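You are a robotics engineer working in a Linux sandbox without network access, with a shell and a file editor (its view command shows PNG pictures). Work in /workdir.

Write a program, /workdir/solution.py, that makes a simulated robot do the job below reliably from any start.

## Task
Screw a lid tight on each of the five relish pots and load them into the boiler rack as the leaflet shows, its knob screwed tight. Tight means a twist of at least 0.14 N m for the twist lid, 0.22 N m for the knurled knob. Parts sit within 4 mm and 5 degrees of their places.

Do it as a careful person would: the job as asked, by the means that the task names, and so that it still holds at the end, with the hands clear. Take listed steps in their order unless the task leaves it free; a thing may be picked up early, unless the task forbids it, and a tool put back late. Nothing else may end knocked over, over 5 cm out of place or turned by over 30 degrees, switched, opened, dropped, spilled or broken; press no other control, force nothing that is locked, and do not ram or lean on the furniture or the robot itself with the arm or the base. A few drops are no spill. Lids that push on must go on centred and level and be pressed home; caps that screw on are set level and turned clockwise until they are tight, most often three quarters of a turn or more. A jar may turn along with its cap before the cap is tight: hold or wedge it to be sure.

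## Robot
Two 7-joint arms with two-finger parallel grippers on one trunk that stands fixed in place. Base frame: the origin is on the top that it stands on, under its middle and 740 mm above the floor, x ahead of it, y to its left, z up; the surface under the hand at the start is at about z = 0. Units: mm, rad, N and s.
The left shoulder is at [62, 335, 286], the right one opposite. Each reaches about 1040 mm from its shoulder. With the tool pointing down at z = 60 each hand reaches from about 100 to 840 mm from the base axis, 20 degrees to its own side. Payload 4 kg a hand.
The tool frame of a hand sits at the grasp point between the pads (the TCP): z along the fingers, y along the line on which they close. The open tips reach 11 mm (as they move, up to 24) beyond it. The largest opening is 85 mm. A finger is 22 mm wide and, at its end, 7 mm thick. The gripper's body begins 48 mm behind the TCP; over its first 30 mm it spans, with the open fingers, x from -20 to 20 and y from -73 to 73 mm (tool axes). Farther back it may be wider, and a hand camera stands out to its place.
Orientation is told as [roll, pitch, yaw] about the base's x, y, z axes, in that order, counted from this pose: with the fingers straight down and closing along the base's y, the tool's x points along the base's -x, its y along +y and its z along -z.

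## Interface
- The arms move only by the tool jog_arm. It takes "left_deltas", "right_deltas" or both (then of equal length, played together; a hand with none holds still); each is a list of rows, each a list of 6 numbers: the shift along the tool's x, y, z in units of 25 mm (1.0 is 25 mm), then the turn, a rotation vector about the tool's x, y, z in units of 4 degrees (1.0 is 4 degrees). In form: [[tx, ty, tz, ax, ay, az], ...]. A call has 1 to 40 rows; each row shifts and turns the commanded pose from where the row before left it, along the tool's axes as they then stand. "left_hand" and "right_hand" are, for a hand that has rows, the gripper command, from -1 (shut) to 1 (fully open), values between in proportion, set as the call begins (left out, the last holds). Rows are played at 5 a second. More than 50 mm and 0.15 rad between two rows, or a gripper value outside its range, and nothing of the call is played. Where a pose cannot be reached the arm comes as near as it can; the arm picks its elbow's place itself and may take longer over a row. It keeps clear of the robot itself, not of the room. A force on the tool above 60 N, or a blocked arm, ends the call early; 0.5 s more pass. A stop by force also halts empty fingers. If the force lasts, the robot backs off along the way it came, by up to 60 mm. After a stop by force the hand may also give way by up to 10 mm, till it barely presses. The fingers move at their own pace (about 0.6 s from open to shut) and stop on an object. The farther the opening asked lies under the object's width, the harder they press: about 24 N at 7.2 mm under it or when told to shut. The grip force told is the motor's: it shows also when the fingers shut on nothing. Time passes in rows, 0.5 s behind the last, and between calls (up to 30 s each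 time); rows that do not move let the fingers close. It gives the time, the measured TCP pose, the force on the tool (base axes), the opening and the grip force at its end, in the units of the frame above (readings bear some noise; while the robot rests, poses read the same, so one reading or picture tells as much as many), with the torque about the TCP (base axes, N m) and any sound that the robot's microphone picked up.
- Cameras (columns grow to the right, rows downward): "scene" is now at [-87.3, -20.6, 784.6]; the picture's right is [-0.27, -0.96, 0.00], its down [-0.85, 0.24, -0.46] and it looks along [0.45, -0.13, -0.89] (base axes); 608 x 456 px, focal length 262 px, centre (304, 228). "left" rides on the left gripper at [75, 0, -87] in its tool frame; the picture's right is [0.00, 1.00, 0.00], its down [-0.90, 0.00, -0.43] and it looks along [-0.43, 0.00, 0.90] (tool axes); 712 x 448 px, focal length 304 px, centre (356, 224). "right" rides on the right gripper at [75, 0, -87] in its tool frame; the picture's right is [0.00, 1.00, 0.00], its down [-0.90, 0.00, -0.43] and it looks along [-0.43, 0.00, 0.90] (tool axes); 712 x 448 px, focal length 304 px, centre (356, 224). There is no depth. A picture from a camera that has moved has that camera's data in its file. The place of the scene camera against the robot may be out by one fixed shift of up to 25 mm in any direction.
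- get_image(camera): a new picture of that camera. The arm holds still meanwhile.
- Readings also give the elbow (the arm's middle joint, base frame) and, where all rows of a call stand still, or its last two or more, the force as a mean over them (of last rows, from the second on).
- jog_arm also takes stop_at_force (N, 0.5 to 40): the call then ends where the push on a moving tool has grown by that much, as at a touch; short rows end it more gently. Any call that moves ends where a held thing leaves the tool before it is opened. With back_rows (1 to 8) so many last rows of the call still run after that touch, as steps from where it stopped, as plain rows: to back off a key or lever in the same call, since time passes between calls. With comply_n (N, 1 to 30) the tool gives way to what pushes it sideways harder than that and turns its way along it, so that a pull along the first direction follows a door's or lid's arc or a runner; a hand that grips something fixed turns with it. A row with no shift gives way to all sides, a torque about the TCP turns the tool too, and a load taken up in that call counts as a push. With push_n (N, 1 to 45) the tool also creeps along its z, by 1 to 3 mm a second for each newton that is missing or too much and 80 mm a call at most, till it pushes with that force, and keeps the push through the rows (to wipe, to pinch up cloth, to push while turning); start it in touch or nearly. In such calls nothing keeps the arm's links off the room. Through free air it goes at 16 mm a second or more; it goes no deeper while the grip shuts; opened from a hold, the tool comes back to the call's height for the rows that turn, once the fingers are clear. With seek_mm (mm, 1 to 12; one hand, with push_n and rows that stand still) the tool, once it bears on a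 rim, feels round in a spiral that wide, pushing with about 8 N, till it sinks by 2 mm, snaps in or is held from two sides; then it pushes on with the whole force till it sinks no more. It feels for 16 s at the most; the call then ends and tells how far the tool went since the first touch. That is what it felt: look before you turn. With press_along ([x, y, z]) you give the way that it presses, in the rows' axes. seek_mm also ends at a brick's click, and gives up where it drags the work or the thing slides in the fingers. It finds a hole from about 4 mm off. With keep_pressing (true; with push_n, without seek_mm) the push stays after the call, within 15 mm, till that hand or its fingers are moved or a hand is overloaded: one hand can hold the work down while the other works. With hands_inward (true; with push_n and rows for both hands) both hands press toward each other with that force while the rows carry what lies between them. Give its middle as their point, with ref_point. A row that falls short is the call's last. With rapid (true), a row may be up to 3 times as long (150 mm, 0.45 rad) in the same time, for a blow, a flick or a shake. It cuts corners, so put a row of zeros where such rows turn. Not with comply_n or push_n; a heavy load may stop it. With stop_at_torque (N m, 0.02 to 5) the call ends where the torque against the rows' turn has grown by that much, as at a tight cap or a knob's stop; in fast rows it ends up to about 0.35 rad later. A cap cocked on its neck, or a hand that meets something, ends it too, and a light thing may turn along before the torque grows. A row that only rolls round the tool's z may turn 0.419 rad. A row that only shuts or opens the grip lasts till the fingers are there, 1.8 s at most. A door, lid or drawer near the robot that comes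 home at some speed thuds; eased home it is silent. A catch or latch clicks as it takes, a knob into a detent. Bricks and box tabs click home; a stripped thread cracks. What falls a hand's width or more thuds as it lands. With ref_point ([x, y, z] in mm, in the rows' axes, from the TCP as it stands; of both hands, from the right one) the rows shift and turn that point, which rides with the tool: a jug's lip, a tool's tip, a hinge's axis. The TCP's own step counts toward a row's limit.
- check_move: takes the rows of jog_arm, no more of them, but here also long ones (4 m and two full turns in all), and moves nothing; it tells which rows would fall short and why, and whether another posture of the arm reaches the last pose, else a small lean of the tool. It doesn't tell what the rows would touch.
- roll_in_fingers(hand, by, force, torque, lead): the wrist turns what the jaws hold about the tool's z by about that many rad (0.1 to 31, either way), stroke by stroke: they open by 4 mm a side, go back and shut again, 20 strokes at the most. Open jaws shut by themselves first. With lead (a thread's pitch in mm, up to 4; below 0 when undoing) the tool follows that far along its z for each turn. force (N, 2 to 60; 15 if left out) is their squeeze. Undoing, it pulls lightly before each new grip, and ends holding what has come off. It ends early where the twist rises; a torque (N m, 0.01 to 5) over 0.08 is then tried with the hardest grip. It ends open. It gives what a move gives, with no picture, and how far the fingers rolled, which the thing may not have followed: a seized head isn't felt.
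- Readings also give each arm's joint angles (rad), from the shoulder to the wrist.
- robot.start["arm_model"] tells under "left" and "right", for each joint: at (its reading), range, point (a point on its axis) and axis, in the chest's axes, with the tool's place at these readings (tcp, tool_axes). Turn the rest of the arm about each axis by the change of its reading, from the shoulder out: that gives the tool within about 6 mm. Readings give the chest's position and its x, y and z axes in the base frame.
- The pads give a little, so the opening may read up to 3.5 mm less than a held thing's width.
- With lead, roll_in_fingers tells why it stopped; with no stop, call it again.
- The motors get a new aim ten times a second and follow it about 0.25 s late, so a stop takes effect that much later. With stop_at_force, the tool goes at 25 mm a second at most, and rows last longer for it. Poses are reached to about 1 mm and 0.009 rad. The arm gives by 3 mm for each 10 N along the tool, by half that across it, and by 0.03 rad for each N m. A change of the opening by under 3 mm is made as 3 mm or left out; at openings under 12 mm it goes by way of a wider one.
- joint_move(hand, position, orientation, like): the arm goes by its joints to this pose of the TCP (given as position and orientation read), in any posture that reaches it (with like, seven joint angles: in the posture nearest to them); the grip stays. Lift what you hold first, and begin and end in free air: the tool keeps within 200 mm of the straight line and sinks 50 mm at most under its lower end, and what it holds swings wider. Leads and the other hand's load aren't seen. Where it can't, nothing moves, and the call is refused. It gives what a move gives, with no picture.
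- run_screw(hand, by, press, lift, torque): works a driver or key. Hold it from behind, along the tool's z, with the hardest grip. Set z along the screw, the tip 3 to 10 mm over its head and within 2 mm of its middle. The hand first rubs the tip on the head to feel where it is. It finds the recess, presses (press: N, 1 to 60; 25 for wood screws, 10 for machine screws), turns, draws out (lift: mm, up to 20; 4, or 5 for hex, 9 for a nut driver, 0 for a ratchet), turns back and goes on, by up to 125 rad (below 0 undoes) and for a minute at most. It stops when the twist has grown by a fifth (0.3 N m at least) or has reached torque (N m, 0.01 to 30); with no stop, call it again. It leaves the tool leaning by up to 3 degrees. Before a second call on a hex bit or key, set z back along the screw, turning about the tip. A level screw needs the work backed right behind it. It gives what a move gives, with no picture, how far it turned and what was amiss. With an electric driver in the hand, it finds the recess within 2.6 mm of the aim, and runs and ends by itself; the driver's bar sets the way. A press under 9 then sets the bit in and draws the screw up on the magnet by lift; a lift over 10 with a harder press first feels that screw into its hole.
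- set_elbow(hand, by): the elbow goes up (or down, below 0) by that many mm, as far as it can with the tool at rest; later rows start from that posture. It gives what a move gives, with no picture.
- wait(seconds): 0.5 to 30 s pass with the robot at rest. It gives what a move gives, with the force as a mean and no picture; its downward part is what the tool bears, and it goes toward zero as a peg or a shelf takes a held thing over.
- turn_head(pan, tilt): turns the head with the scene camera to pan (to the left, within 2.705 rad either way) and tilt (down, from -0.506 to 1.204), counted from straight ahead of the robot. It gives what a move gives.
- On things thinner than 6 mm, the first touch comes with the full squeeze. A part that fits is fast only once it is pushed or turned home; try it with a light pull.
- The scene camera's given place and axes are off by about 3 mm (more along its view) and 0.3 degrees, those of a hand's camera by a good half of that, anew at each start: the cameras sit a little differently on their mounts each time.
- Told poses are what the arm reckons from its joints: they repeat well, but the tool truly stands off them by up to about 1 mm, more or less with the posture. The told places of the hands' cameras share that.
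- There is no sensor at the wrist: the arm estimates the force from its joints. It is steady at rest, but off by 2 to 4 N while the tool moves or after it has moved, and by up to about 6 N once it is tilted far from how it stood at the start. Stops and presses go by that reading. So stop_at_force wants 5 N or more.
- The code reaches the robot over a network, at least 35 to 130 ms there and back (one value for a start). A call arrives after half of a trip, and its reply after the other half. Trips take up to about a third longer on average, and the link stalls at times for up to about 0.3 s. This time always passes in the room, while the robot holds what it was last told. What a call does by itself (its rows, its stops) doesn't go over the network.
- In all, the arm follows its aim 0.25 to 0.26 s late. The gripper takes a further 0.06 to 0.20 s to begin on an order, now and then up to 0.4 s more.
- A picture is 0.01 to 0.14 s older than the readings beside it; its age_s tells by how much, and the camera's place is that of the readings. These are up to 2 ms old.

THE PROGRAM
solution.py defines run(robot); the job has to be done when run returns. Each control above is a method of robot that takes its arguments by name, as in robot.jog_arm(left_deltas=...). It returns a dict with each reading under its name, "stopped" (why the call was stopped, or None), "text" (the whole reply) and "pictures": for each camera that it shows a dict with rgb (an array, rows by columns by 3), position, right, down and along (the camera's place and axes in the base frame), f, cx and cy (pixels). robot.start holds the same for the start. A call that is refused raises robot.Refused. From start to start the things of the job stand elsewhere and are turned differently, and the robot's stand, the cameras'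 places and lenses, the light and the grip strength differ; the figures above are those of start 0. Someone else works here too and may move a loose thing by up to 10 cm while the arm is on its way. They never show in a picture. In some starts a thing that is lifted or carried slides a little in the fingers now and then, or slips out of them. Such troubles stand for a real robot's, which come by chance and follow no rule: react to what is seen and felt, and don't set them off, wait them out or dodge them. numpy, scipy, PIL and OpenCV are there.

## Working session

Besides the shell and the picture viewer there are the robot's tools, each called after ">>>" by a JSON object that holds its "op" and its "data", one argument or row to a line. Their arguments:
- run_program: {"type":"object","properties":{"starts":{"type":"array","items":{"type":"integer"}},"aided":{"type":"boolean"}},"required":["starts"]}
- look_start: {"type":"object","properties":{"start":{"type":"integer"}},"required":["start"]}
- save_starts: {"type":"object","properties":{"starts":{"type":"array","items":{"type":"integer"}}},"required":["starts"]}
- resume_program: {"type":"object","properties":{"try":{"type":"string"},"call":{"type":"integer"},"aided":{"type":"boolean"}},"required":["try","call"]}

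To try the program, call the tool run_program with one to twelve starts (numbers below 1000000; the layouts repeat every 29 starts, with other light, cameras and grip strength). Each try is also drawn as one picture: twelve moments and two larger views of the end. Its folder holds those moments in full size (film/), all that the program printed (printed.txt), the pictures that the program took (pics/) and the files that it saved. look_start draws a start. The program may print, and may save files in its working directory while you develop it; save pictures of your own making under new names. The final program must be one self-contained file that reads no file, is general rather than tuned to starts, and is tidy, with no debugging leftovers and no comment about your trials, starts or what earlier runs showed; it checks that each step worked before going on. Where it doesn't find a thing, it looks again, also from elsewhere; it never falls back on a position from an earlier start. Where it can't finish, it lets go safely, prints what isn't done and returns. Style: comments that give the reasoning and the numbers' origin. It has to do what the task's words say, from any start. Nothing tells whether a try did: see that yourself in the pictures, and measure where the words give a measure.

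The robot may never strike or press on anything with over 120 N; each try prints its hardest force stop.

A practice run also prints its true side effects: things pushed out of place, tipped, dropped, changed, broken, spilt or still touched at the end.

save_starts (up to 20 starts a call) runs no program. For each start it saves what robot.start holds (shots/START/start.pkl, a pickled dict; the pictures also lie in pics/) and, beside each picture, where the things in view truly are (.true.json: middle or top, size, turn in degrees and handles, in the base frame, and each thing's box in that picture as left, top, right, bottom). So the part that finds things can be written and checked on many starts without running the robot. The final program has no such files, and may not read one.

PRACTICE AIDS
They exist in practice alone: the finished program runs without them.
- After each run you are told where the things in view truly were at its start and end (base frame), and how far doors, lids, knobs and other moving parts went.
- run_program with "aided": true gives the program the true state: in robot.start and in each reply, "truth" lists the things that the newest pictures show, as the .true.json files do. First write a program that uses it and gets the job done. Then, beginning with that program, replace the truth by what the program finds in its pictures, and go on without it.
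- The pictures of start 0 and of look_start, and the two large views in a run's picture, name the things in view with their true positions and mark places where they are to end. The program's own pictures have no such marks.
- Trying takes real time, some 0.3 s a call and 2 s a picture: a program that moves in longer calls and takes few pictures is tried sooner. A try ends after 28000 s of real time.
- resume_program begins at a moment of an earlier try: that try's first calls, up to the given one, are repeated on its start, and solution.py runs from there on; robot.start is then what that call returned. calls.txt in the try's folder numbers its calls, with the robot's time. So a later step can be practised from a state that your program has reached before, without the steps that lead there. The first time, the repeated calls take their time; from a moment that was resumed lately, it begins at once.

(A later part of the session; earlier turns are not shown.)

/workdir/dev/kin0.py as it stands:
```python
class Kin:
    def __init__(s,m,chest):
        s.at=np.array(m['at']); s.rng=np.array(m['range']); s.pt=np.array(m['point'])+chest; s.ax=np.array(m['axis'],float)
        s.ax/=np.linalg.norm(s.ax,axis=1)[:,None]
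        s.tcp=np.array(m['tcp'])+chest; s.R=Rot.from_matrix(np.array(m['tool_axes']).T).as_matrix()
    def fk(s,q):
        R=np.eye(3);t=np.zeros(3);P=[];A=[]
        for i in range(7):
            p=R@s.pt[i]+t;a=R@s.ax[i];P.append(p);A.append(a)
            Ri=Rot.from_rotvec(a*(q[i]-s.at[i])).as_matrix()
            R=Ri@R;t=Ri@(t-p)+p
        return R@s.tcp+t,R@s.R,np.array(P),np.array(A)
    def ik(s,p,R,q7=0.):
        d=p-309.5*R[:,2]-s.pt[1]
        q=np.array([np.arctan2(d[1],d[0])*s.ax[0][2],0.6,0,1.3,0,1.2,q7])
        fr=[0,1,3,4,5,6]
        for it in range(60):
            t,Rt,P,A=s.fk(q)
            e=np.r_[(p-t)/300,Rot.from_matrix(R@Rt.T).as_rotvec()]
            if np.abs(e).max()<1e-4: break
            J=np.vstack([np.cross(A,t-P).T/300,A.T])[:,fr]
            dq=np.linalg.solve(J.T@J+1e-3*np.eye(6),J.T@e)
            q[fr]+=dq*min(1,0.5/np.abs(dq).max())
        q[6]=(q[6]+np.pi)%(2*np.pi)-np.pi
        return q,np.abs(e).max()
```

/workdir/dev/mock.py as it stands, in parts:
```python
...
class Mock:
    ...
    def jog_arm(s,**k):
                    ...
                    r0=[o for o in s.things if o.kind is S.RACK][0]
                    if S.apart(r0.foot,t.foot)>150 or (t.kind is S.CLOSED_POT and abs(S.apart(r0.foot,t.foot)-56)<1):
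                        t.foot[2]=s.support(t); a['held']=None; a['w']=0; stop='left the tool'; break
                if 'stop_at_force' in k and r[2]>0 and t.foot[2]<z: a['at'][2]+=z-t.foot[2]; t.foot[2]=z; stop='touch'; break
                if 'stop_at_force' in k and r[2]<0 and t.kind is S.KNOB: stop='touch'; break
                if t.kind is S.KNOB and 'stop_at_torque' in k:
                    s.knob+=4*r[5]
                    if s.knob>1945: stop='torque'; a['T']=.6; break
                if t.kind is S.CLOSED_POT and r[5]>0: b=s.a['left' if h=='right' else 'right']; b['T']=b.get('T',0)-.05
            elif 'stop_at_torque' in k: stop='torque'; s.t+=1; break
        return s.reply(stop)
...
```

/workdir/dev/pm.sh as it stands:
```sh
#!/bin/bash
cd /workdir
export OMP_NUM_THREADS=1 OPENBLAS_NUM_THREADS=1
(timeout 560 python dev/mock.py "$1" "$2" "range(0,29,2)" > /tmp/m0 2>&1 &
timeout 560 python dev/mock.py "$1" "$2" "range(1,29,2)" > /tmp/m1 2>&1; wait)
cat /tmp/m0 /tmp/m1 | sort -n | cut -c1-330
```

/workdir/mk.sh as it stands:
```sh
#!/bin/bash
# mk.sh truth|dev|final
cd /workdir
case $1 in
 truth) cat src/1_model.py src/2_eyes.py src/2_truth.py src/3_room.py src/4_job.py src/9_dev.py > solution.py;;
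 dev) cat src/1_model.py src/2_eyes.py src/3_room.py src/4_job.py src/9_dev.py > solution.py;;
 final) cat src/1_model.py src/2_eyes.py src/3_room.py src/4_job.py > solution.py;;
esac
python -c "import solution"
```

```bash
cd /workdir && sed -i "s/b\['T'\]=b.get('T',0)-.05/b['T']=b.get('T',0)-.1/" dev/mock.py && dev/pm.sh 0 "[0]" | tail -34 && ./mk.sh dev
```

```text
0 0 OK t1002 c563 p87 cpu23 divR potR potR potR potL potR lidL lidR lidR-20* lidR lidR-30* lidR lidR-30* lidR disR knoR []
1 0 OK t913 c517 p78 cpu19 divR potL potL potL-20 potL potL lidL lidL lidL lidL lidL disL knoR []
2 0 OK t1017 c610 p84 cpu22 divR potL potL12 potR12 potL12 potL42* potL lidL lidL lidL lidL lidL disR50* disL knoL []
3 0 OK t983 c597 p84 cpu21 divR24 potR potR potR potR potR-20 lidR lidR lidR lidR12* lidR lidL12* lidL disL-10 knoL []
4 0 OK t1002 c599 p84 cpu22 divR34* divR-20 potR potR potR potR potL lidR lidR lidR12* lidR lidR lidR disR knoL []
5 0 OK t978 c540 p81 cpu22 divR-10 potL potL potR potR potR lidL lidR lidL-10* lidL lidR lidL disL knoR []
6 0 OK t936 c564 p82 cpu21 divL-20 potL potL potL potL12 potL42* potL lidL lidL lidL lidL lidL disL42* disL knoL []
7 0 OK t991 c552 p84 cpu22 divR potR potR potL potL-10 potR-20 lidR lidL lidL lidR-30* lidR lidR-10* lidR disL knoR []
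8 0 OK t974 c547 p84 cpu23 divR potL-20 potL potL potL potL-10 lidL lidL lidR lidR-30* lidR lidR-10* lidR disL knoL []
9 0 OK t996 c584 p78 cpu21 divL-10 potL potL potL potL potL lidL lidR lidR lidR lidL disL24 knoL []
10 0 OK t1024 c626 p90 cpu28 divR42* divR potR potR potR-10 potL-10 potL lidR lidR lidR lidR12* lidR lidR12* lidR disR knoR12* knoR []
11 0 OK t943 c524 p78 cpu20 divR-10 potR potR potR potL potR-10 lidR lidL lidL lidR lidR disL knoR []
12 0 OK t931 c521 p78 cpu21 divR potR potR potL potL-20 potL lidL lidL lidL lidR lidR disL knoR []
13 0 OK t949 c528 p78 cpu22 divR-10 potL potL-10 potL-10 potR24 potL-20 lidR lidR lidR lidL lidR disL knoR []
14 0 OK t995 c600 p81 cpu22 divR potR potL potL potL12 potL12 lidL lidL lidL lidL lidR disR34* disR knoR []
14 14
15 0 OK t936 c534 p81 cpu23 divR potR potR potL potR potL lidL lidL lidL lidL-20* lidL lidL disL knoL []
15 15
16 0 OK t1067 c637 p87 cpu23 divR34 potR potR potR potR-20 potL lidL lidL12* lidR lidL lidR lidR24* lidR disR knoL34* knoL []
17 0 OK t920 c519 p78 cpu22 divR potL potL-10 potL potL potL-10 lidL lidL lidL lidL lidR disL knoL []
18 0 OK t961 c537 p81 cpu22 divR potR potR potR potL potL-10 lidR lidL lidL lidR lidL disL knoR-30* knoR []
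19 0 OK t968 c538 p81 cpu21 divR potR potR potL potL-10 potL-20 lidL lidL lidR lidR lidR-30* lidR disL-20 knoR []
20 0 OK t980 c588 p81 cpu23 divR potR potL potL12 potL potR12 lidR lidR lidL lidL lidL disL50* disL knoL []
21 0 OK t1043 c622 p87 cpu24 divR34* divR potR potR potR potL potL-10 lidR lidR lidR lidR12* lidR lidL24* lidR disR knoR []
22 0 OK t942 c523 p78 cpu21 divR potL potL potR-10 potL potL lidR lidR lidR lidR lidR disL knoL []
23 0 OK t1001 c602 p84 cpu23 divR potR potL potL12 potL potL34* potL lidL lidL lidL lidL lidL disR34* disL knoL []
24 0 OK t1012 c606 p84 cpu23 divR34* divR-10 potR potR potR potL potL lidL lidL lidR lidR lidR12* lidR disR knoR []
25 0 OK t1052 c629 p84 cpu23 divR42* divR-10 potR potR potR-10 potR potL lidL lidR lidR lidL lidR disL-20 knoL12* knoL []
26 0 OK t967 c537 p81 cpu22 divR potL potL-10 potR-10 potL potR-30* potR lidR lidR lidR lidR lidR disL knoL []
27 0 OK t974 c537 p81 cpu22 divR potL potL potL-10 potL potR-10 lidR lidL lidR lidR-30* lidR lidL disL knoL []
28 0 OK t993 c590 p84 cpu23 divR34* divR potR potR potR potR-10 potR lidR lidR lidR lidL12* lidR lidR disR-20 knoR []
```

>>> {"op": "run_program", "data": {
  "starts": [144,122,136,151],
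  "aided": true
}}

```text
start 144: the program ran to its end; ended at 1129 s after 620 calls; force stops 0; side effects: none; picture: runs/030_start144/film.png
truly, at the start (base frame, mm): boiler rack middle [501.0, -41.0, 52.0], turned 88.0 degrees; ring divider middle [906.0, -132.0, 26.0], turned 82.0 degrees; relish pot middle [260.0, -31.0, 34.0], turned -88.0 degrees; relish pot middle [353.0, -131.0, 34.0], turned -66.0 degrees; relish pot middle [266.0, -227.0, 34.0], turned 124.0 degrees; relish pot middle [377.0, -280.0, 34.0], turned -56.0 degrees; relish pot middle [183.0, 78.0, 34.0], turned -180.0 degrees; clamp disc middle [114.0, -198.0, 9.0], turned 92.0 degrees; twist lid middle [628.0, -379.0, 6.0], turned 91.0 degrees; twist lid middle [778.0, 90.0, 6.0], turned 45.0 degrees; twist lid middle [479.0, -235.0, 6.0], turned -116.0 degrees; twist lid middle [676.0, -125.0, 6.0], turned -72.0 degrees; twist lid middle [672.0, -21.0, 6.0], turned -45.0 degrees; knurled knob middle [663.0, -216.0, 17.0], turned 15.0 degrees; leaflet middle [478.0, 205.0, 133.0], turned -6.0 degrees
truly, at the end (base frame, mm): boiler rack middle [501.0, -41.0, 52.0], turned 88.0 degrees; ring divider middle [508.0, -42.0, 30.0], turned 89.0 degrees; relish pot middle [458.0, -9.0, 38.0], turned -162.0 degrees; relish pot middle [521.0, 12.0, 38.0], turned -18.0 degrees; relish pot middle [518.0, -94.0, 38.0], turned -139.0 degrees; relish pot middle [457.0, -73.0, 38.0], turned -17.0 degrees; relish pot middle [559.0, -43.0, 38.0], turned 121.0 degrees; clamp disc middle [502.0, -42.0, 84.0], turned 58.0 degrees; twist lid middle [559.0, -43.0, 69.0], turned 10.0 degrees; twist lid middle [518.0, -94.0, 69.0], turned -61.0 degrees; twist lid middle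 [457.0, -73.0, 69.0], turned -178.0 degrees; twist lid middle [458.0, -9.0, 69.0], turned -117.0 degrees; twist lid middle [521.0, 12.0, 69.0], turned -90.0 degrees; knurled knob middle [501.0, -41.0, 110.0], turned 138.0 degrees; leaflet middle [478.0, 205.0, 133.0], turned -6.0 degrees
The rack is loaded.

start 122: the program ran to its end; ended at 1145 s after 643 calls; force stops 0; side effects: none; picture: runs/030_start122/film.png
truly, at the start (base frame, mm): boiler rack middle [529.0, 246.0, 52.0], turned 2.0 degrees; ring divider middle [123.0, 184.0, 26.0], turned 178.0 degrees; relish pot middle [597.0, 70.0, 34.0], turned 75.0 degrees; relish pot middle [695.0, 274.0, 34.0], turned -6.0 degrees; relish pot middle [806.0, 313.0, 34.0], turned -173.0 degrees; relish pot middle [693.0, 125.0, 34.0], turned 158.0 degrees; relish pot middle [965.0, 306.0, 34.0], turned -68.0 degrees; clamp disc middle [947.0, 72.0, 9.0], turned 155.0 degrees; twist lid middle [332.0, 370.0, 6.0], turned -164.0 degrees; twist lid middle [359.0, 16.0, 6.0], turned 68.0 degrees; twist lid middle [350.0, 165.0, 6.0], turned -171.0 degrees; twist lid middle [452.0, 392.0, 6.0], turned -171.0 degrees; twist lid middle [478.0, 35.0, 6.0], turned 56.0 degrees; knurled knob middle [268.0, 122.0, 17.0], turned -163.0 degrees; leaflet middle [626.0, -161.0, 133.0], turned 176.0 degrees
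truly, at the end (base frame, mm): boiler rack middle [530.0, 246.0, 52.0], turned 2.0 degrees; ring divider middle [527.0, 250.0, 30.0], turned -143.0 degrees; relish pot middle [497.0, 290.0, 38.0], turned 56.0 degrees; relish pot middle [563.0, 291.0, 38.0], turned 109.0 degrees; relish pot middle [531.0, 189.0, 38.0], turned 114.0 degrees; relish pot middle [476.0, 227.0, 38.0], turned -154.0 degrees; clamp disc middle [529.0, 245.0, 84.0], turned 161.0 degrees; twist lid middle [531.0, 189.0, 69.0], turned 103.0 degrees; twist lid middle [583.0, 229.0, 69.0], turned 18.0 degrees; twist lid middle [497.0, 290.0, 69.0], turned 162.0 degrees; twist lid middle [563.0, 291.0, 69.0], turned 66.0 degrees; twist lid middle [476.0, 227.0, 69.0], turned 30.0 degrees; knurled knob middle [530.0, 246.0, 110.0], turned -36.0 degrees; leaflet middle [626.0, -161.0, 133.0], turned 176.0 degrees
seating a pot: the left arm stopped in row 5 (left hand): the held thing left the tool; the commanded pose is now the measured one
lifting a pot to tighten its lid: the left arm stopped in row 7 (left hand): the held thing left the tool; the commanded pose is now the measured one
The rack is loaded.

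start 136: the program ran to its end; ended at 1258 s after 727 calls; force stops 0; side effects: none; picture: runs/030_start136/film.png
truly, at the start (base frame, mm): boiler rack middle [477.0, 80.0, 52.0], turned -179.0 degrees; ring divider middle [43.0, 158.0, 26.0], turned -12.0 degrees; relish pot middle [631.0, 5.0, 34.0], turned 174.0 degrees; relish pot middle [718.0, 260.0, 34.0], turned 125.0 degrees; relish pot middle [774.0, 62.0, 34.0], turned 58.0 degrees; relish pot middle [762.0, -102.0, 34.0], turned 64.0 degrees; relish pot middle [627.0, 255.0, 34.0], turned -52.0 degrees; clamp disc middle [946.0, -1.0, 9.0], turned -166.0 degrees; twist lid middle [315.0, 116.0, 6.0], turned 100.0 degrees; twist lid middle [193.0, 77.0, 6.0], turned -16.0 degrees; twist lid middle [284.0, 195.0, 6.0], turned 176.0 degrees; twist lid middle [188.0, -151.0, 6.0], turned 27.0 degrees; twist lid middle [326.0, -3.0, 6.0], turned -149.0 degrees; knurled knob middle [249.0, -1.0, 17.0], turned 106.0 degrees; leaflet middle [472.0, -214.0, 133.0], turned -177.0 degrees
truly, at the end (base frame, mm): boiler rack middle [476.0, 81.0, 52.0], turned -179.0 degrees; ring divider middle [472.0, 82.0, 30.0], turned -107.0 degrees; relish pot middle [510.0, 35.0, 38.0], turned -60.0 degrees; relish pot middle [477.0, 135.0, 38.0], turned 61.0 degrees; relish pot middle [425.0, 98.0, 38.0], turned 91.0 degrees; relish pot middle [445.0, 34.0, 38.0], turned 134.0 degrees; relish pot middle [530.0, 98.0, 38.0], turned -6.0 degrees; clamp disc middle [477.0, 80.0, 84.0], turned -166.0 degrees; twist lid middle [510.0, 35.0, 69.0], turned 3.0 degrees; twist lid middle [425.0, 98.0, 69.0], turned -45.0 degrees; twist lid middle [477.0, 135.0, 69.0], turned 132.0 degrees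; twist lid middle [445.0, 34.0, 69.0], turned -69.0 degrees; twist lid middle [530.0, 98.0, 69.0], turned 101.0 degrees; knurled knob middle [476.0, 81.0, 110.0], turned -125.0 degrees; leaflet middle [472.0, -214.0, 133.0], turned -177.0 degrees
The rack is loaded.

start 151: the program ran to its end; ended at 1149 s after 642 calls; force stops 0; side effects: none; picture: runs/030_start151/film.png
truly, at the start (base frame, mm): boiler rack middle [529.0, 246.0, 52.0], turned 2.0 degrees; ring divider middle [123.0, 184.0, 26.0], turned 178.0 degrees; relish pot middle [597.0, 70.0, 34.0], turned 75.0 degrees; relish pot middle [695.0, 274.0, 34.0], turned -6.0 degrees; relish pot middle [806.0, 313.0, 34.0], turned -173.0 degrees; relish pot middle [693.0, 125.0, 34.0], turned 158.0 degrees; relish pot middle [965.0, 306.0, 34.0], turned -68.0 degrees; clamp disc middle [947.0, 72.0, 9.0], turned 155.0 degrees; twist lid middle [332.0, 370.0, 6.0], turned -164.0 degrees; twist lid middle [359.0, 16.0, 6.0], turned 68.0 degrees; twist lid middle [350.0, 165.0, 6.0], turned -171.0 degrees; twist lid middle [452.0, 392.0, 6.0], turned -171.0 degrees; twist lid middle [478.0, 35.0, 6.0], turned 56.0 degrees; knurled knob middle [268.0, 122.0, 17.0], turned -163.0 degrees; leaflet middle [626.0, -161.0, 133.0], turned 176.0 degrees
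truly, at the end (base frame, mm): boiler rack middle [529.0, 246.0, 52.0], turned 2.0 degrees; ring divider middle [525.0, 250.0, 30.0], turned -142.0 degrees; relish pot middle [494.0, 289.0, 38.0], turned 65.0 degrees; relish pot middle [560.0, 293.0, 38.0], turned 78.0 degrees; relish pot middle [530.0, 191.0, 38.0], turned 114.0 degrees; relish pot middle [477.0, 226.0, 38.0], turned -120.0 degrees; clamp disc middle [530.0, 246.0, 84.0], turned 160.0 degrees; twist lid middle [530.0, 191.0, 69.0], turned 105.0 degrees; twist lid middle [582.0, 229.0, 69.0], turned 18.0 degrees; twist lid middle [494.0, 289.0, 69.0], turned 164.0 degrees; twist lid middle [560.0, 293.0, 69.0], turned 69.0 degrees; twist lid middle [477.0, 226.0, 69.0], turned 32.0 degrees; knurled knob middle [529.0, 246.0, 110.0], turned -33.0 degrees; leaflet middle [626.0, -161.0, 133.0], turned 176.0 degrees
The rack is loaded.
```

```bash
cd /workdir && grep -c leant runs/030_*/log.txt; cat dev/elb.py | head -30; python dev/elb.py '030*' | tail; python dev/tw.py '030*' 2>&1 | tail -30; ls runs/030_start144
```

```text
runs/030_start122/log.txt:0
runs/030_start136/log.txt:0
runs/030_start144/log.txt:0
runs/030_start151/log.txt:0
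import sys,re,json,glob,pickle,numpy as np
from scipy.spatial.transform import Rotation as Rot
exec(open('dev/kin0.py').read())
d=pickle.load(open('shots/3/start.pkl','rb'))
K={a[0]:Kin(d['arm_model'][a],np.array(d['chest position'])) for a in('left','right')}
for r in sorted(glob.glob('runs/0[23]*')):
    try: s=json.loads(open(r+'/states.jsonl').readline())
    except Exception: continue
    ang=s['leaflet'][1]
    if abs(np.sin(ang))<0.7: continue
    sd=np.sign(np.sin(ang)); lim=s['table'][1][1] if sd>0 else -s['table'][0][1]; a='l' if sd>0 else 'r'
    out=[]
    for l in open(r+'/log.txt'):
        m=re.match(r'(\d+) [\d.]+ ([lr]) (.*?) dz.* q (\[.*?\])',l)
        if m and m[2]==a:
            q=np.array(eval(m[4])); t,R,P,A=K[a].fk(q); out.append((round(lim+15-P[3][1]*sd),int(m[1]),m[3][-22:],'leant' in l))
    out.sort(); print(r[5:],int(r.split('start')[1])%29,lim,len(out),out[:3])
    if any(o[3] for o in out): print([o[0] for o in out if o[3]])
028_start139 23 480.0 76 [(158, 2, ' begin/go', False), (160, 20, 'p/travel/park/take_way', False), (164, 384, 'hten_lid/park/take_way', False)]
028_start140 24 470.0 217 [(84, 351, 'k/travel/park/take_way', False), (84, 370, 'h/travel/park/take_way', False), (101, 1, ' begin/go', False)]
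028_start141 25 480.0 337 [(143, 693, 'k/travel/park/take_way', False), (143, 758, 'k/travel/park/take_way', False), (143, 977, 'k/travel/park/take_way', False)]
028_start144 28 430.0 59 [(51, 263, 'hten_lid/park/take_way', True), (57, 197, 'hten_lid/park/take_way', True), (57, 265, 'hten_lid/park/take_way', True)]
[51, 57, 57, 57, 57, 57, 63, 63, 64, 64, 94, 94, 94, 94, 94, 94]
028_start149 4 480.0 132 [(143, 290, 'hten_lid/park/take_way', False), (151, 173, 'k/travel/park/take_way', False), (159, 224, 'hten_lid/park/take_way', False)]
030_start122 6 370.0 73 [(66, 210, ' tighten_lid/take_way', False), (66, 276, ' tighten_lid/take_way', False), (67, 4, 'joint begin/unwind', False)]
030_start136 20 420.0 232 [(117, 4, 'joint begin/unwind', False), (117, 5, 'turn_ begin/from_head', False), (117, 7, 'turn_ begin/from_head', False)]
030_start144 28 430.0 104 [(92, 1, ' begin/go', False), (118, 3, 'joint begin/unwind', False), (118, 12, ' begin/go', False)]
030_start151 6 370.0 75 [(66, 189, ' tighten_lid/take_way', False), (67, 4, 'joint begin/unwind', False), (67, 5, 'turn_ begin/from_head', False)]
028_start137 265 12 7 g 24.2 h [0.4, 0.4, 0.5, 0.5, 0.4, 0.3, 0.6] o [0.2, 0.2, 0.4, 0.3, 0.3, 0.1, 0.4]
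028_start137 330 14 8 g 23.8 h [0.3, 0.5, 0.5, 0.4, 0.4, 0.3, 0.2, 0.6] o [0.2, 0.5, 0.3, 0.3, 0.2, 0.1, -0.0, 0.4]
028_start137 410 36 31 g 23.6 h [0.3, 0.2, 0.3, 0.4, 0.3, 0.3, 0.2, 0.1, 0.0, 0.2, 0.5, 0.4] o [0.3, 0.3, 0.6, 0.5, 0.5, 0.4, 0.3, 0.3, 0.3, 0.6, 0.7, 0.7]
028_start140 211 12 7 g 28.8 h [0.2, 0.1, 0.0, -0.0, 0.1, 0.5, 0.7] o [0.3, 0.5, 0.2, 0.2, 0.3, 0.6, 0.8]
028_start140 273 56 51 g 28.1 h [0.1, 0.2, 0.1, 0.4, 0.5, 0.5, 0.3, 0.2, 0.1, 0.0, -0.0, 0.0] o [0.2, 0.2, 0.2, 0.5, 0.6, 0.7, 0.7, 0.5, 0.4, 0.2, 0.1, 0.3]
028_start140 519 20 16 g 28.8 h [0.2, 0.2, 0.4, 0.3, 0.2, 0.0, 0.2, 0.4, 0.5, 0.4, 0.3, 0.4] o [0.4, 0.4, 0.6, 0.6, 0.4, 0.3, 0.7, 0.8, 0.9, 0.9, 0.8, 0.7]
028_start141 292 60 55 g 30.9 h [0.1, 0.5, 0.5, 0.4, 0.3, 0.2, 0.1, -0.0, 0.2, 0.4, 0.3, 0.1] o [0.3, 0.6, 0.6, 0.5, 0.3, 0.3, 0.2, 0.1, 0.4, 0.6, 0.5, 0.4]
028_start141 474 11 6 g 30.5 h [0.3, 0.3, 0.3, 0.4, 0.5, 0.6] o [0.3, 0.2, 0.5, 0.6, 0.5, 0.7]
028_start142 321 20 10 g 20.5 h [0.3, 0.5, 0.6, 0.4, 0.3, 0.3, 0.3, 0.4, 0.6, 0.7] o [0.2, 0.3, 0.5, 0.2, 0.4, 0.3, 0.2, 0.1, 0.2, 0.4]
028_start142 393 14 10 g 20.9 h [0.2, 0.3, 0.5, 0.5, 0.4, 0.3, 0.4, 0.3, 0.5, 0.8] o [0.3, 0.4, 0.4, 0.5, 0.3, 0.3, 0.2, 0.2, 0.3, 0.5]
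028_start142 462 60 55 g 21.1 h [0.2, 0.1, 0.3, 0.3, 0.4, 0.4, 0.2, 0.1, 0.1, 0.0, -0.2, 0.2] o [0.1, 0.1, 0.4, 0.4, 0.3, 0.3, 0.3, 0.2, 0.0, 0.2, 0.1, 0.2]
028_start142 579 60 54 g 19.8 h [0.1, 0.2, 0.4, 0.2, 0.3, 0.2, 0.2, 0.1, 0.2, 0.3, 0.3, 0.2] o [0.4, 0.6, 0.6, 0.3, 0.4, 0.3, 0.2, 0.3, 0.5, 0.7, 0.5, 0.6]
028_start144 250 9 6 g 39.6 h [0.3, 0.4, 0.5, 0.3, 0.6, 0.9] o [0.2, 0.3, 0.4, 0.1, 0.5, 0.8]
030_start122 215 10 6 g 37.0 h [0.2, 0.5, 0.7, 0.2, 0.3, 0.6] o [0.2, 0.6, 0.5, 0.3, 0.6, 0.9]
030_start122 494 10 6 g 36.5 h [0.4, 0.6, 0.3, 0.1, 0.4, 0.7] o [0.2, 0.5, 0.4, 0.3, 0.6, 0.9]
030_start136 230 12 8 g 21.4 h [0.3, 0.4, 0.4, 0.4, 0.3, 0.2, 0.5, 0.5] o [0.5, 0.5, 0.5, 0.4, 0.3, 0.2, 0.7, 0.8]
030_start136 376 12 6 g 21.9 h [0.4, 0.6, 0.6, 0.6, 0.6, 0.5] o [0.2, 0.4, 0.5, 0.5, 0.4, 0.3]
030_start136 457 13 6 g 21.8 h [0.2, 0.2, 0.3, 0.5, 0.4, 0.4] o [0.3, 0.3, 0.3, 0.5, 0.4, 0.4]
030_start136 530 56 3 g 21.8 h [0.4, 0.6, 0.8] o [0.2, 0.3, 0.4]
030_start151 194 12 6 g 35.9 h [0.2, 0.4, 0.2, 0.2, 0.4, 0.6] o [0.2, 0.7, 0.4, 0.4, 0.6, 0.8]
030_start151 337 19 4 g 35.8 h [0.0, 0.2, 0.4, 0.8] o [0.2, 0.2, 0.3, 0.6]
030_start151 491 10 6 g 35.6 h [0.4, 0.4, 0.6, 0.4, 0.7, 1.0] o [0.4, 0.3, 0.4, 0.2, 0.4, 0.7]
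804
h0 free [-0.13  0.1   0.2   0.29  0.42  0.49  0.56] top [0.46 0.49 0.55 0.63 0.69]
h1 free [-0.1   0.12  0.19  0.27  0.4   0.5   0.55] top [0.27 0.4  0.48 0.6  0.7 ]
o0 free [-0.09  0.09  0.17  0.25  0.37  0.46  0.57] top [0.26 0.26 0.43 0.53 0.68]
o1 free [-0.1   0.09  0.18  0.25  0.36  0.46  0.58] top [0.26 0.3  0.41 0.56 0.69]
s0 free [-0.03  0.1   0.18  0.25  0.35  0.42  0.5 ] top [0.44 0.45 0.5  0.6  0.68]
s1 free [-0.02  0.12  0.19  0.25  0.34  0.41  0.5 ] top [0.36 0.41 0.47 0.6  0.68]
all free [-0.02  0.12  0.18  0.25  0.34  0.4   0.5 ] top [0.44 0.45 0.48 0.6  0.68]
calls.txt
film
film.png
log.txt
pics
pics.jsonl
printed.txt
solution.py
states.jsonl
```

```bash
cd /workdir && awk '$1>=505 && $1<=600' runs/030_start136/log.txt | sed -E 's/ q \[[^]]*\]//; s/ F \[[^]]*\]//; s/other \[[^]]*\]/other/' | cut -c1-200
```

```text
505 846.6 l  set_lid/go dz-98 a0  [447.0, 38.0, 183.9] Tz -0.01 w 60.0 0.0   
507 848.5 l  lift_out/travel/take_way dz-5 a0  [446.6, 38.0, 189.1] Tz -0.06 w 60.0 0.0   
508 PIC left lift_out/look_at_rack/look
509 850.5 l  lift_out/go dz88 a0  [449.3, 39.7, 100.8] Tz 0.1 w 60.0 0.0   P(446,37,4 y88 t0) L(446,37,66 y43 t0)
510 851.8 l  lift_out/go dz-0 a0  [449.3, 39.7, 100.8] Tz 0.09 w 60.0 0.0   P(446,37,4 y88 t0) L(446,37,66 y43 t0)
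511 853.0 l  lift_out/go dz-0 a0  [449.2, 38.9, 101.8] Tz 0.01 w 60.0 0.1   P(446,37,4 y88 t0) L(446,37,66 y43 t0)
512 855.0 l  lift_out/take_hold/feel dz24 a0 {'stop_at_force': 7} [449.1, 38.8, 77.2] Tz 0.28 w 60.0 0.0   P(446,37,4 y88 t0) L(446,37,66 y43 t0)
513 856.4 l  lift_out/take_hold/grip dz0 a0 {'left_hand': -1.0} [448.7, 39.1, 77.7] Tz 0.21 w 51.7 21.7   P(446,36,4 y88 t1) L(447,36,66 y43 t1)
514 858.4 l  lift_out/go dz-40 a0  [448.8, 39.0, 118.2] Tz -0.1 w 51.7 21.7   P(447,36,44 y88 t1) L(447,36,106 y43 t1)
515 860.1 l  lift_out/go dz-97 a0  [448.7, 38.7, 214.8] Tz 0.0 w 51.7 21.9   
517 868.5 l  tighten_lid/travel/take_way dz-18 a-219  [371.4, 256.9, 234.0] Tz 0.13 other -0.06 w 51.7 21.8   P(372,260,160 y-53 t1) L(371,260,222 y-98 t1)
518 PIC left tighten_lid/look
519 869.9 l  tighten_lid/go dz-0 a0  [371.4, 256.8, 234.0] Tz 0.13 other -0.05 w 51.7 21.1   P(372,260,160 y-53 t1) L(371,260,222 y-98 t1)
520 871.0 l  tighten_lid/go dz0 a0  [371.4, 256.8, 234.0] Tz 0.13 other -0.05 w 51.7 21.9   P(372,260,160 y-53 t1) L(371,260,222 y-98 t1)
521 872.2 l  tighten_lid/go dz0 a0  [372.4, 258.0, 234.1] Tz 0.14 other -0.06 w 51.7 21.8   P(373,261,160 y-53 t1) L(372,261,222 y-98 t1)
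523 874.8 r  tighten_lid/take_way dz81 a-7  [505.2, -94.7, 331.1] Tz -0.24 other 0.13 w 85.1 0.1   
524 877.3 r  tighten_lid/take_way dz117 a-6  [533.6, 26.1, 250.7] Tz -0.08 other 0.13 w 85.1 0.0   P(511,36,4 y-60 t0) L(511,36,63 y3 t0)
525 879.9 r  tighten_lid/take_way dz21 a-2  [438.1, 144.7, 199.6] Tz -0.16 other 0.14 w 85.1 0.1   
526 880.8 r set_e tighten_lid/take_way/lift_elbow dz0 a0 {'by': 300} [437.9, 144.8, 199.4] Tz -0.18 other 0.14 w 85.1 0.1  ['right hand out of reach, approached as far as the arm can: row 1'] 
527 882.6 r  tighten_lid/take_way dz-35 a-1  [329.3, 176.7, 189.9] Tz -0.32 other 0.14 w 85.1 0.1   
528 883.5 r set_e tighten_lid/take_way/lift_elbow dz0 a0 {'by': 300} [329.4, 176.7, 190.0] Tz -0.32 other 0.13 w 85.1 0.0  ['right hand out of reach, approached as far as the arm can: row 1'] 
529 886.1 r  tighten_lid/go dz85 a0  [369.0, 252.1, 182.8] Tz -0.41 other 0.11 w 85.1 0.2   P(373,261,160 y-53 t1) L(372,261,222 y-98 t1)
530 888.0 r  tighten_lid/twist_lid/grip dz0 a0 {'right_hand': -1.0} [368.7, 252.3, 182.7] Tz -0.34 other 0.13 w 54.0 22.6   P(373,261,160 y-54 t1) L(373,261,222 y-98 t1)
531 888.8 l  tighten_lid/twist_lid/spin dz0 a3  [372.5, 258.0, 233.8] Tz 0.19 other -0.44 w 51.7 21.8   P(373,261,160 y-54 t1) L(373,261,222 y-101 t1)
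532 889.6 l  tighten_lid/twist_lid/spin dz0 a3  [372.0, 258.1, 234.4] Tz 0.15 other -0.45 w 51.7 21.7   P(373,261,161 y-54 t1) L(372,261,222 y-104 t1)
533 890.4 l  tighten_lid/twist_lid/spin dz0 a3  [372.3, 257.9, 234.0] Tz 0.2 other -0.35 w 51.7 21.4   P(373,261,160 y-54 t1) L(373,261,222 y-107 t1)
534 891.2 l  tighten_lid/twist_lid/spin dz0 a3  [372.4, 258.0, 234.2] Tz 0.17 other -0.36 w 51.7 21.4   P(373,261,161 y-54 t1) L(373,261,222 y-110 t1)
535 892.0 l  tighten_lid/twist_lid/spin dz0 a3  [372.4, 258.1, 234.2] Tz 0.19 other -0.51 w 51.7 21.1   P(374,261,161 y-54 t1) L(373,261,222 y-113 t1)
536 892.9 l  tighten_lid/twist_lid/spin dz0 a3  [372.5, 258.1, 234.1] Tz 0.17 other -0.49 w 51.7 21.7   P(374,261,161 y-54 t1) L(373,261,222 y-116 t0)
537 893.7 l  tighten_lid/twist_lid/spin dz0 a3  [372.1, 258.2, 234.0] Tz 0.11 other -0.48 w 51.7 21.7   P(374,261,161 y-54 t1) L(373,261,222 y-119 t1)
538 894.6 l  tighten_lid/twist_lid/spin dz0 a3  [372.2, 257.9, 233.9] Tz 0.1 other -0.4 w 51.7 21.6   P(374,260,161 y-54 t0) L(374,261,222 y-122 t0)
539 895.4 l  tighten_lid/twist_lid/spin dz0 a3  [371.8, 258.1, 233.9] Tz 0.08 other -0.42 w 51.7 21.3   P(374,261,161 y-54 t1) L(373,261,222 y-125 t1)
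540 896.1 l  tighten_lid/twist_lid/spin dz0 a3  [371.7, 258.2, 233.8] Tz 0.08 other -0.42 w 51.7 22.0   P(374,261,161 y-54 t1) L(373,261,222 y-128 t1)
541 896.9 l  tighten_lid/twist_lid/spin dz0 a3  [371.7, 258.0, 233.8] Tz 0.03 other -0.55 w 51.7 21.5   P(374,261,161 y-54 t1) L(373,261,222 y-131 t1)
542 897.7 l  tighten_lid/twist_lid/spin dz0 a3  [371.4, 258.2, 233.7] Tz 0.12 other -0.56 w 51.7 22.0   P(374,261,161 y-54 t1) L(373,261,222 y-134 t1)
543 898.5 l  tighten_lid/twist_lid/spin dz0 a3  [371.6, 258.1, 233.7] Tz 0.16 other -0.53 w 51.7 20.9   P(374,260,161 y-54 t1) L(374,261,222 y-137 t0)
544 899.3 l  tighten_lid/twist_lid/spin dz0 a3  [371.7, 258.0, 233.7] Tz 0.16 other -0.46 w 51.7 22.0   P(374,260,161 y-54 t1) L(374,260,222 y-140 t0)
545 900.1 l  tighten_lid/twist_lid/spin dz0 a3  [371.3, 258.3, 233.6] Tz 0.15 other -0.45 w 51.7 21.6   P(374,260,161 y-54 t0) L(374,261,222 y-143 t0)
546 900.9 l  tighten_lid/twist_lid/spin dz0 a3  [371.3, 258.3, 233.5] Tz 0.1 other -0.72 w 51.7 21.6   P(374,260,161 y-54 t0) L(374,260,222 y-146 t0)
547 901.7 l  tighten_lid/twist_lid/spin dz0 a3  [371.5, 258.1, 233.7] Tz 0.14 other -0.63 w 51.7 21.2   P(374,260,161 y-54 t0) L(374,260,222 y-149 t0)
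548 902.5 l  tighten_lid/twist_lid/spin dz0 a3  [371.8, 258.1, 233.5] Tz 0.07 other -0.66 w 51.7 21.5   P(375,260,161 y-54 t0) L(374,260,222 y-152 t0)
549 903.3 l  tighten_lid/twist_lid/spin dz0 a3  [371.3, 258.2, 233.4] Tz 0.13 other -0.66 w 51.7 21.1   P(374,260,161 y-54 t0) L(374,260,222 y-155 t0)
550 904.1 l  tighten_lid/twist_lid/spin dz0 a3  [371.3, 258.5, 233.8] Tz 0.17 other -0.76 w 51.7 21.5   P(374,260,161 y-54 t0) L(374,260,222 y-158 t0)
551 905.3 l  tighten_lid/twist_lid/grip dz0 a0 {'left_hand': 0.41} [372.1, 257.5, 233.7] Tz 0.09 other -0.52 w 60.8 0.0   P(373,261,160 y-54 t1) L(373,261,221 y-158 t1)
552 908.1 l  tighten_lid/twist_lid/go dz-0 a-60  [372.8, 257.3, 234.4] Tz 0.08 other -0.52 w 60.4 0.1   P(373,261,160 y-54 t1) L(373,261,221 y-158 t1)
553 909.5 l  tighten_lid/twist_lid/grip dz0 a0 {'left_hand': -1.0} [373.2, 257.3, 234.5] Tz 0.06 other -0.61 w 52.4 21.6   P(373,261,160 y-54 t1) L(373,261,221 y-158 t1)
554 910.3 l  tighten_lid/twist_lid/spin dz0 a3  [373.2, 257.3, 234.6] Tz 0.06 other -0.64 w 52.4 22.3   P(374,261,160 y-54 t1) L(373,261,221 y-161 t1)
555 911.1 l  tighten_lid/twist_lid/spin dz0 a3  [373.1, 257.3, 234.6] Tz -0.02 other -0.64 w 52.4 21.3   P(374,261,160 y-54 t1) L(373,261,221 y-164 t1)
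556 911.9 l  tighten_lid/twist_lid/spin dz0 a3  [372.9, 257.3, 234.5] Tz 0.06 other -0.64 w 52.4 22.3   P(374,261,160 y-54 t1) L(373,261,221 y-167 t1)
557 912.7 l  tighten_lid/twist_lid/spin dz0 a3  [372.7, 257.4, 234.4] Tz -0.01 other -0.63 w 52.4 21.8   P(374,261,160 y-54 t1) L(373,261,220 y-170 t1)
558 913.5 l  tighten_lid/twist_lid/spin dz0 a3  [372.5, 257.4, 234.4] Tz -0.02 other -0.64 w 52.4 22.1   P(374,261,160 y-54 t1) L(373,261,220 y-173 t1)
559 914.2 l  tighten_lid/twist_lid/spin dz0 a3  [372.3, 257.5, 234.3] Tz 0.03 other -0.64 w 52.4 22.2   P(374,261,160 y-54 t1) L(373,261,220 y-176 t1)
560 915.1 l  tighten_lid/twist_lid/spin dz0 a3  [372.5, 257.4, 234.2] Tz -0.08 other -0.6 w 52.4 22.1   P(374,261,160 y-54 t1) L(374,261,220 y-179 t1)
561 915.9 l  tighten_lid/twist_lid/spin dz0 a3  [372.0, 257.3, 234.1] Tz -0.02 other -0.59 w 52.4 22.1   P(374,261,160 y-54 t1) L(374,261,220 y178 t1)
562 916.7 l  tighten_lid/twist_lid/spin dz0 a3  [372.5, 257.6, 234.0] Tz 0.03 other -0.6 w 52.4 22.1   P(375,261,160 y-54 t1) L(374,261,220 y175 t1)
563 917.5 l  tighten_lid/twist_lid/spin dz0 a3  [372.0, 257.8, 234.1] Tz 0.09 other -0.56 w 52.4 21.6   P(374,261,160 y-54 t1) L(374,261,220 y172 t1)
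564 918.3 l  tighten_lid/twist_lid/spin dz0 a3  [372.3, 257.8, 234.1] Tz 0.09 other -0.59 w 52.4 22.0   P(375,261,160 y-54 t1) L(374,261,220 y169 t0)
565 919.1 l  tighten_lid/twist_lid/spin dz0 a3  [371.8, 257.8, 233.9] Tz 0.1 other -0.53 w 52.4 22.0   P(374,261,160 y-54 t1) L(374,261,220 y166 t1)
566 919.9 l  tighten_lid/twist_lid/spin dz0 a3  [372.1, 257.5, 234.0] Tz 0.1 other -0.51 w 52.4 21.7   P(375,260,160 y-54 t0) L(375,260,220 y163 t0)
567 920.7 l  tighten_lid/twist_lid/spin dz0 a3  [372.2, 257.7, 233.7] Tz 0.15 other -0.53 w 52.4 22.1   P(375,260,160 y-54 t0) L(375,261,220 y160 t0)
568 921.5 l  tighten_lid/twist_lid/spin dz0 a3  [372.2, 257.6, 234.0] Tz 0.13 other -0.51 w 52.4 21.7   P(375,260,160 y-54 t0) L(375,260,220 y157 t0)
569 922.3 l  tighten_lid/twist_lid/spin dz0 a3  [372.1, 257.8, 233.7] Tz 0.14 other -0.55 w 52.4 20.9   P(375,260,160 y-54 t0) L(375,260,220 y154 t0)
570 923.1 l  tighten_lid/twist_lid/spin dz0 a3  [371.9, 258.0, 233.7] Tz 0.07 other -0.62 w 52.4 21.3   P(375,260,160 y-54 t0) L(375,260,220 y151 t1)
571 923.9 l  tighten_lid/twist_lid/spin dz0 a3  [371.8, 258.1, 234.1] Tz 0.05 other -0.45 w 52.4 21.8   P(375,260,160 y-54 t0) L(375,260,220 y148 t0)
572 924.6 l  tighten_lid/twist_lid/spin dz0 a3  [371.8, 257.9, 233.6] Tz 0.07 other -0.44 w 52.4 21.8   P(375,260,160 y-54 t0) L(375,260,220 y145 t0)
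573 925.4 l  tighten_lid/twist_lid/spin dz0 a3  [371.7, 258.2, 233.7] Tz 0.06 other -0.62 w 52.4 21.2   P(375,260,160 y-54 t0) L(375,260,220 y142 t0)
574 926.6 l  tighten_lid/twist_lid/grip dz0 a0 {'left_hand': 0.41} [372.6, 257.0, 234.5] Tz -0.02 other -0.61 w 60.4 0.0   P(373,261,160 y-54 t1) L(373,261,220 y142 t1)
575 929.4 l  tighten_lid/twist_lid/go dz0 a-60  [372.5, 257.2, 234.0] Tz 0.11 other -0.6 w 60.4 0.0   P(373,261,160 y-54 t1) L(373,261,220 y142 t1)
576 931.0 l  tighten_lid/twist_lid/grip dz0 a0 {'left_hand': -1.0} [373.0, 257.2, 234.2] Tz 0.11 other -0.43 w 52.1 21.9   P(373,261,160 y-54 t1) L(373,261,220 y142 t1)
577 931.8 l  tighten_lid/twist_lid/spin dz0 a3  [373.0, 257.2, 234.1] Tz 0.1 other -0.46 w 52.1 21.9   P(374,261,160 y-54 t1) L(373,261,220 y139 t1)
578 932.6 l  tighten_lid/twist_lid/spin dz0 a3  [372.9, 257.2, 234.1] Tz 0.17 other -0.45 w 52.1 21.8   P(374,261,160 y-54 t1) L(373,261,220 y136 t1)
579 933.4 l  tighten_lid/twist_lid/spin dz0 a3  [372.8, 257.3, 234.1] Tz 0.16 other -0.44 w 52.1 21.2   P(374,261,160 y-54 t1) L(374,261,220 y133 t1)
580 934.2 l  tighten_lid/twist_lid/spin dz0 a3  [372.5, 257.3, 234.0] Tz 0.13 other -0.45 w 52.1 21.8   P(374,261,160 y-54 t1) L(374,261,220 y130 t1)
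581 935.0 l  tighten_lid/twist_lid/spin dz0 a3  [372.3, 257.3, 234.0] Tz 0.17 other -0.47 w 52.1 21.6   P(374,261,160 y-54 t1) L(374,261,220 y127 t1)
582 935.8 l  tighten_lid/twist_lid/spin dz0 a3  [372.2, 257.3, 234.0] Tz 0.23 other -0.48 w 52.1 21.8   P(374,261,160 y-54 t0) L(374,261,220 y124 t0)
583 936.6 l  tighten_lid/twist_lid/spin dz0 a3  [372.2, 257.3, 234.1] Tz 0.2 other -0.72 w 52.1 21.6   P(374,261,160 y-54 t1) L(374,261,220 y121 t0)
584 937.4 l  tighten_lid/twist_lid/spin dz0 a3  [372.1, 257.4, 234.1] Tz 0.2 other -0.8 w 52.1 21.7   P(374,261,160 y-54 t1) L(374,261,219 y119 t1)
585 938.2 l  tighten_lid/twist_lid/spin dz0 a3  [372.7, 257.4, 234.0] Tz 0.2 other -0.74 w 52.1 22.2   P(375,261,160 y-54 t0) L(375,261,219 y116 t0)
586 939.0 l  tighten_lid/twist_lid/spin dz0 a3  [372.3, 257.7, 233.9] Tz 0.11 other -0.59 w 52.1 20.8   P(374,261,160 y-54 t0) L(374,261,219 y116 t0)
587 939.8 l  tighten_lid/twist_lid/spin dz0 a3  [372.1, 257.8, 233.9] Tz 0.22 other -0.76 w 52.1 20.9   P(374,261,160 y-54 t0) L(374,261,219 y113 t0)
588 940.6 l  tighten_lid/twist_lid/spin dz0 a3  [372.2, 257.7, 233.9] Tz 0.23 other -0.84 w 52.1 21.1   P(375,260,160 y-54 t0) L(374,261,219 y110 t0)
589 941.4 l  tighten_lid/twist_lid/spin dz0 a3  [372.4, 257.8, 233.8] Tz 0.35 other -0.86 w 52.1 21.0   P(375,260,160 y-54 t0) L(375,261,219 y107 t0)
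590 942.2 l  tighten_lid/twist_lid/spin dz0 a3  [372.2, 257.8, 233.9] Tz 0.29 other -0.82 w 52.1 20.5   P(375,260,160 y-54 t0) L(375,261,219 y104 t0)
591 943.0 l  tighten_lid/twist_lid/spin dz0 a3  [372.4, 258.0, 233.7] Tz 0.39 other -0.97 w 51.7 20.3   P(375,260,160 y-55 t0) L(375,260,219 y102 t0)
592 943.8 l  tighten_lid/twist_lid/spin dz0 a3  [372.0, 257.8, 234.0] Tz 0.54 other -1.25 w 51.7 20.9   P(375,260,160 y-55 t0) L(375,260,219 y102 t0)
593 945.2 r  tighten_lid/grip dz0 a0 {'right_hand': 1.0} [369.5, 252.3, 183.2] Tz -0.4 other 0.02 w 84.7 0.0   P(376,260,160 y-56 t0) L(375,260,219 y101 t0)
594 946.8 r  tighten_lid/go dz-85 a0  [329.6, 177.1, 189.9] Tz -0.45 other 0.0 w 84.7 0.1   
596 949.8 r  tighten_lid/park/take_way dz-55 a5  [423.5, 73.3, 266.1] Tz -0.08 other 0.01 w 84.7 0.0   
597 952.2 r  tighten_lid/park/take_way dz-96 a13  [489.4, -68.6, 358.5] Tz -0.28 other 0.0 w 84.7 0.1   
598 954.4 r  tighten_lid/park/take_way dz-46 a11  [464.1, -182.6, 399.4] Tz -0.18 other 0.02 w 84.7 0.1   
599 955.6 r  tighten_lid/park/take_way dz-0 a0  [464.2, -182.5, 399.3] Tz -0.17 other 0.02 w 84.7 0.1   
```

```bash
cd /workdir && awk '$1>=488 && $1<=506 || /^    / && f; {f=($1>=488 && $1<=506)||(f&&/^    /)}' runs/030_start136/log.txt | sed -E 's/ q \[[^]]*\]//' | cut -c1-260
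```

```text
488 814.8 l set_e ch/pick/travel/take_way/lift_elbow dz0 a0 {'by': 300} [186.8, -149.0, 153.2] F [-0.7, -0.7, 0.4] Tz 0.17 w 85.1 0.0  ['left hand out of reach, approached as far as the arm can: row 1'] 
489 PIC left set_lid/fetch/pick/look
    MEAS lid True like 3.31 moved [0.0, 0.0] err [2.8, 1.6, 0.0] yaw 27.0 tilt 0.0
490 816.8 l  set_lid/fetch/pick/go dz108 a0 {'left_hand': 0.6} [190.4, -149.4, 45.0] F [-1.2, -0.2, 0.6] Tz 0.16 w 68.0 0.1   L(188,-151,0 y27 t0)
491 PIC left set_lid/fetch/pick/look
    MEAS lid True like 3.32 moved [-0.1, -0.5] err [2.6, 1.1, 0.0] yaw 27.0 tilt 0.0
492 818.9 l  set_lid/fetch/pick/take_hold/feel dz21 a0 {'stop_at_force': 7} [190.2, -148.8, 22.9] F [-1.7, 0.0, 2.1] Tz 0.19 w 68.0 0.0   L(188,-151,0 y27 t0)
493 820.3 l  set_lid/fetch/pick/take_hold/grip dz0 a0 {'left_hand': -1.0} [190.1, -148.8, 23.2] F [-1.7, 0.0, 2.2] Tz 0.2 w 52.4 21.3   L(188,-150,0 y27 t0)
494 821.9 l  set_lid/fetch/pick/go dz-15 a0  [190.5, -149.6, 39.2] F [-1.2, 0.1, 1.8] Tz -0.01 w 52.4 21.6   L(188,-151,15 y27 t1)
496 830.6 l  set_lid/bring/travel/take_way dz-166 a-194  [447.1, 37.5, 203.7] F [-2.0, 0.8, -0.1] Tz 0.11 w 52.4 21.7   
497 PIC left set_lid/bring/look_at_rack/look
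    LOAD lid True slid [0.0, 0.0, 0.0] err [-1.1, -1.7, 0.5] yaw -142.0 tilt 0.0
    RACK True [0.52, 0.52] moved [0.0, -0.2] err [2.9, 1.4, 0.0] yaw -179.0 tilt 0.0
    MEAS pot True like 2.01 moved [0.2, 0.8] err [2.9, 2.1, -0.0] yaw 102.0 tilt 0.0
498 832.8 l  set_lid/insert/go dz102 a-0  [447.0, 38.6, 101.0] F [-2.1, 0.7, 0.4] Tz 0.11 w 52.4 20.7   P(444,36,4 y102 t0) L(448,40,77 y-142 t0)
499 834.0 l  set_lid/insert/go dz-0 a-0  [447.1, 38.5, 102.1] F [-2.1, 0.7, 0.3] Tz 0.04 w 52.4 21.1   P(444,36,4 y102 t0) L(448,40,78 y-141 t0)
500 836.0 l  set_lid/insert/feel dz16 a-0 {'stop_at_force': 7} [446.9, 38.2, 91.0] F [-2.2, 0.9, 2.0] Tz 0.25 w 52.4 21.3 STOP stopped in row 7 (left hand): the force on the tool changed by as much as was asked; the commanded pose now li  P(444,36,4 y102 t0) L
501 837.6 l  set_lid/press dz0 a0 {'push_n': 6} [447.0, 38.2, 91.0] F [-3.2, 1.6, 5.4] Tz 0.24 w 52.4 20.9   P(444,36,4 y102 t0) L(448,39,61 y-143 t16)
502 842.6 l  set_lid/spin dz0 a170 {'push_n': 6} [446.9, 37.9, 86.1] F [-2.3, -1.4, 5.0] Tz 0.22 w 51.7 20.0   P(446,37,4 y88 t0) L(446,37,66 y43 t0)
503 843.4 l  set_lid/ease dz-2 a0  [446.9, 37.8, 86.2] F [-1.7, -0.8, 1.7] Tz 0.18 w 51.7 20.6   P(446,37,4 y88 t0) L(446,37,66 y43 t0)
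504 844.8 l  set_lid/grip dz0 a0 {'left_hand': 0.41} [446.9, 38.1, 86.1] F [-1.4, -0.5, 1.3] Tz 0.18 w 60.0 0.0   P(446,37,4 y88 t0) L(446,37,66 y43 t0)
505 846.6 l  set_lid/go dz-98 a0  [447.0, 38.0, 183.9] F [-0.6, -0.2, 0.8] Tz -0.01 w 60.0 0.0   
```

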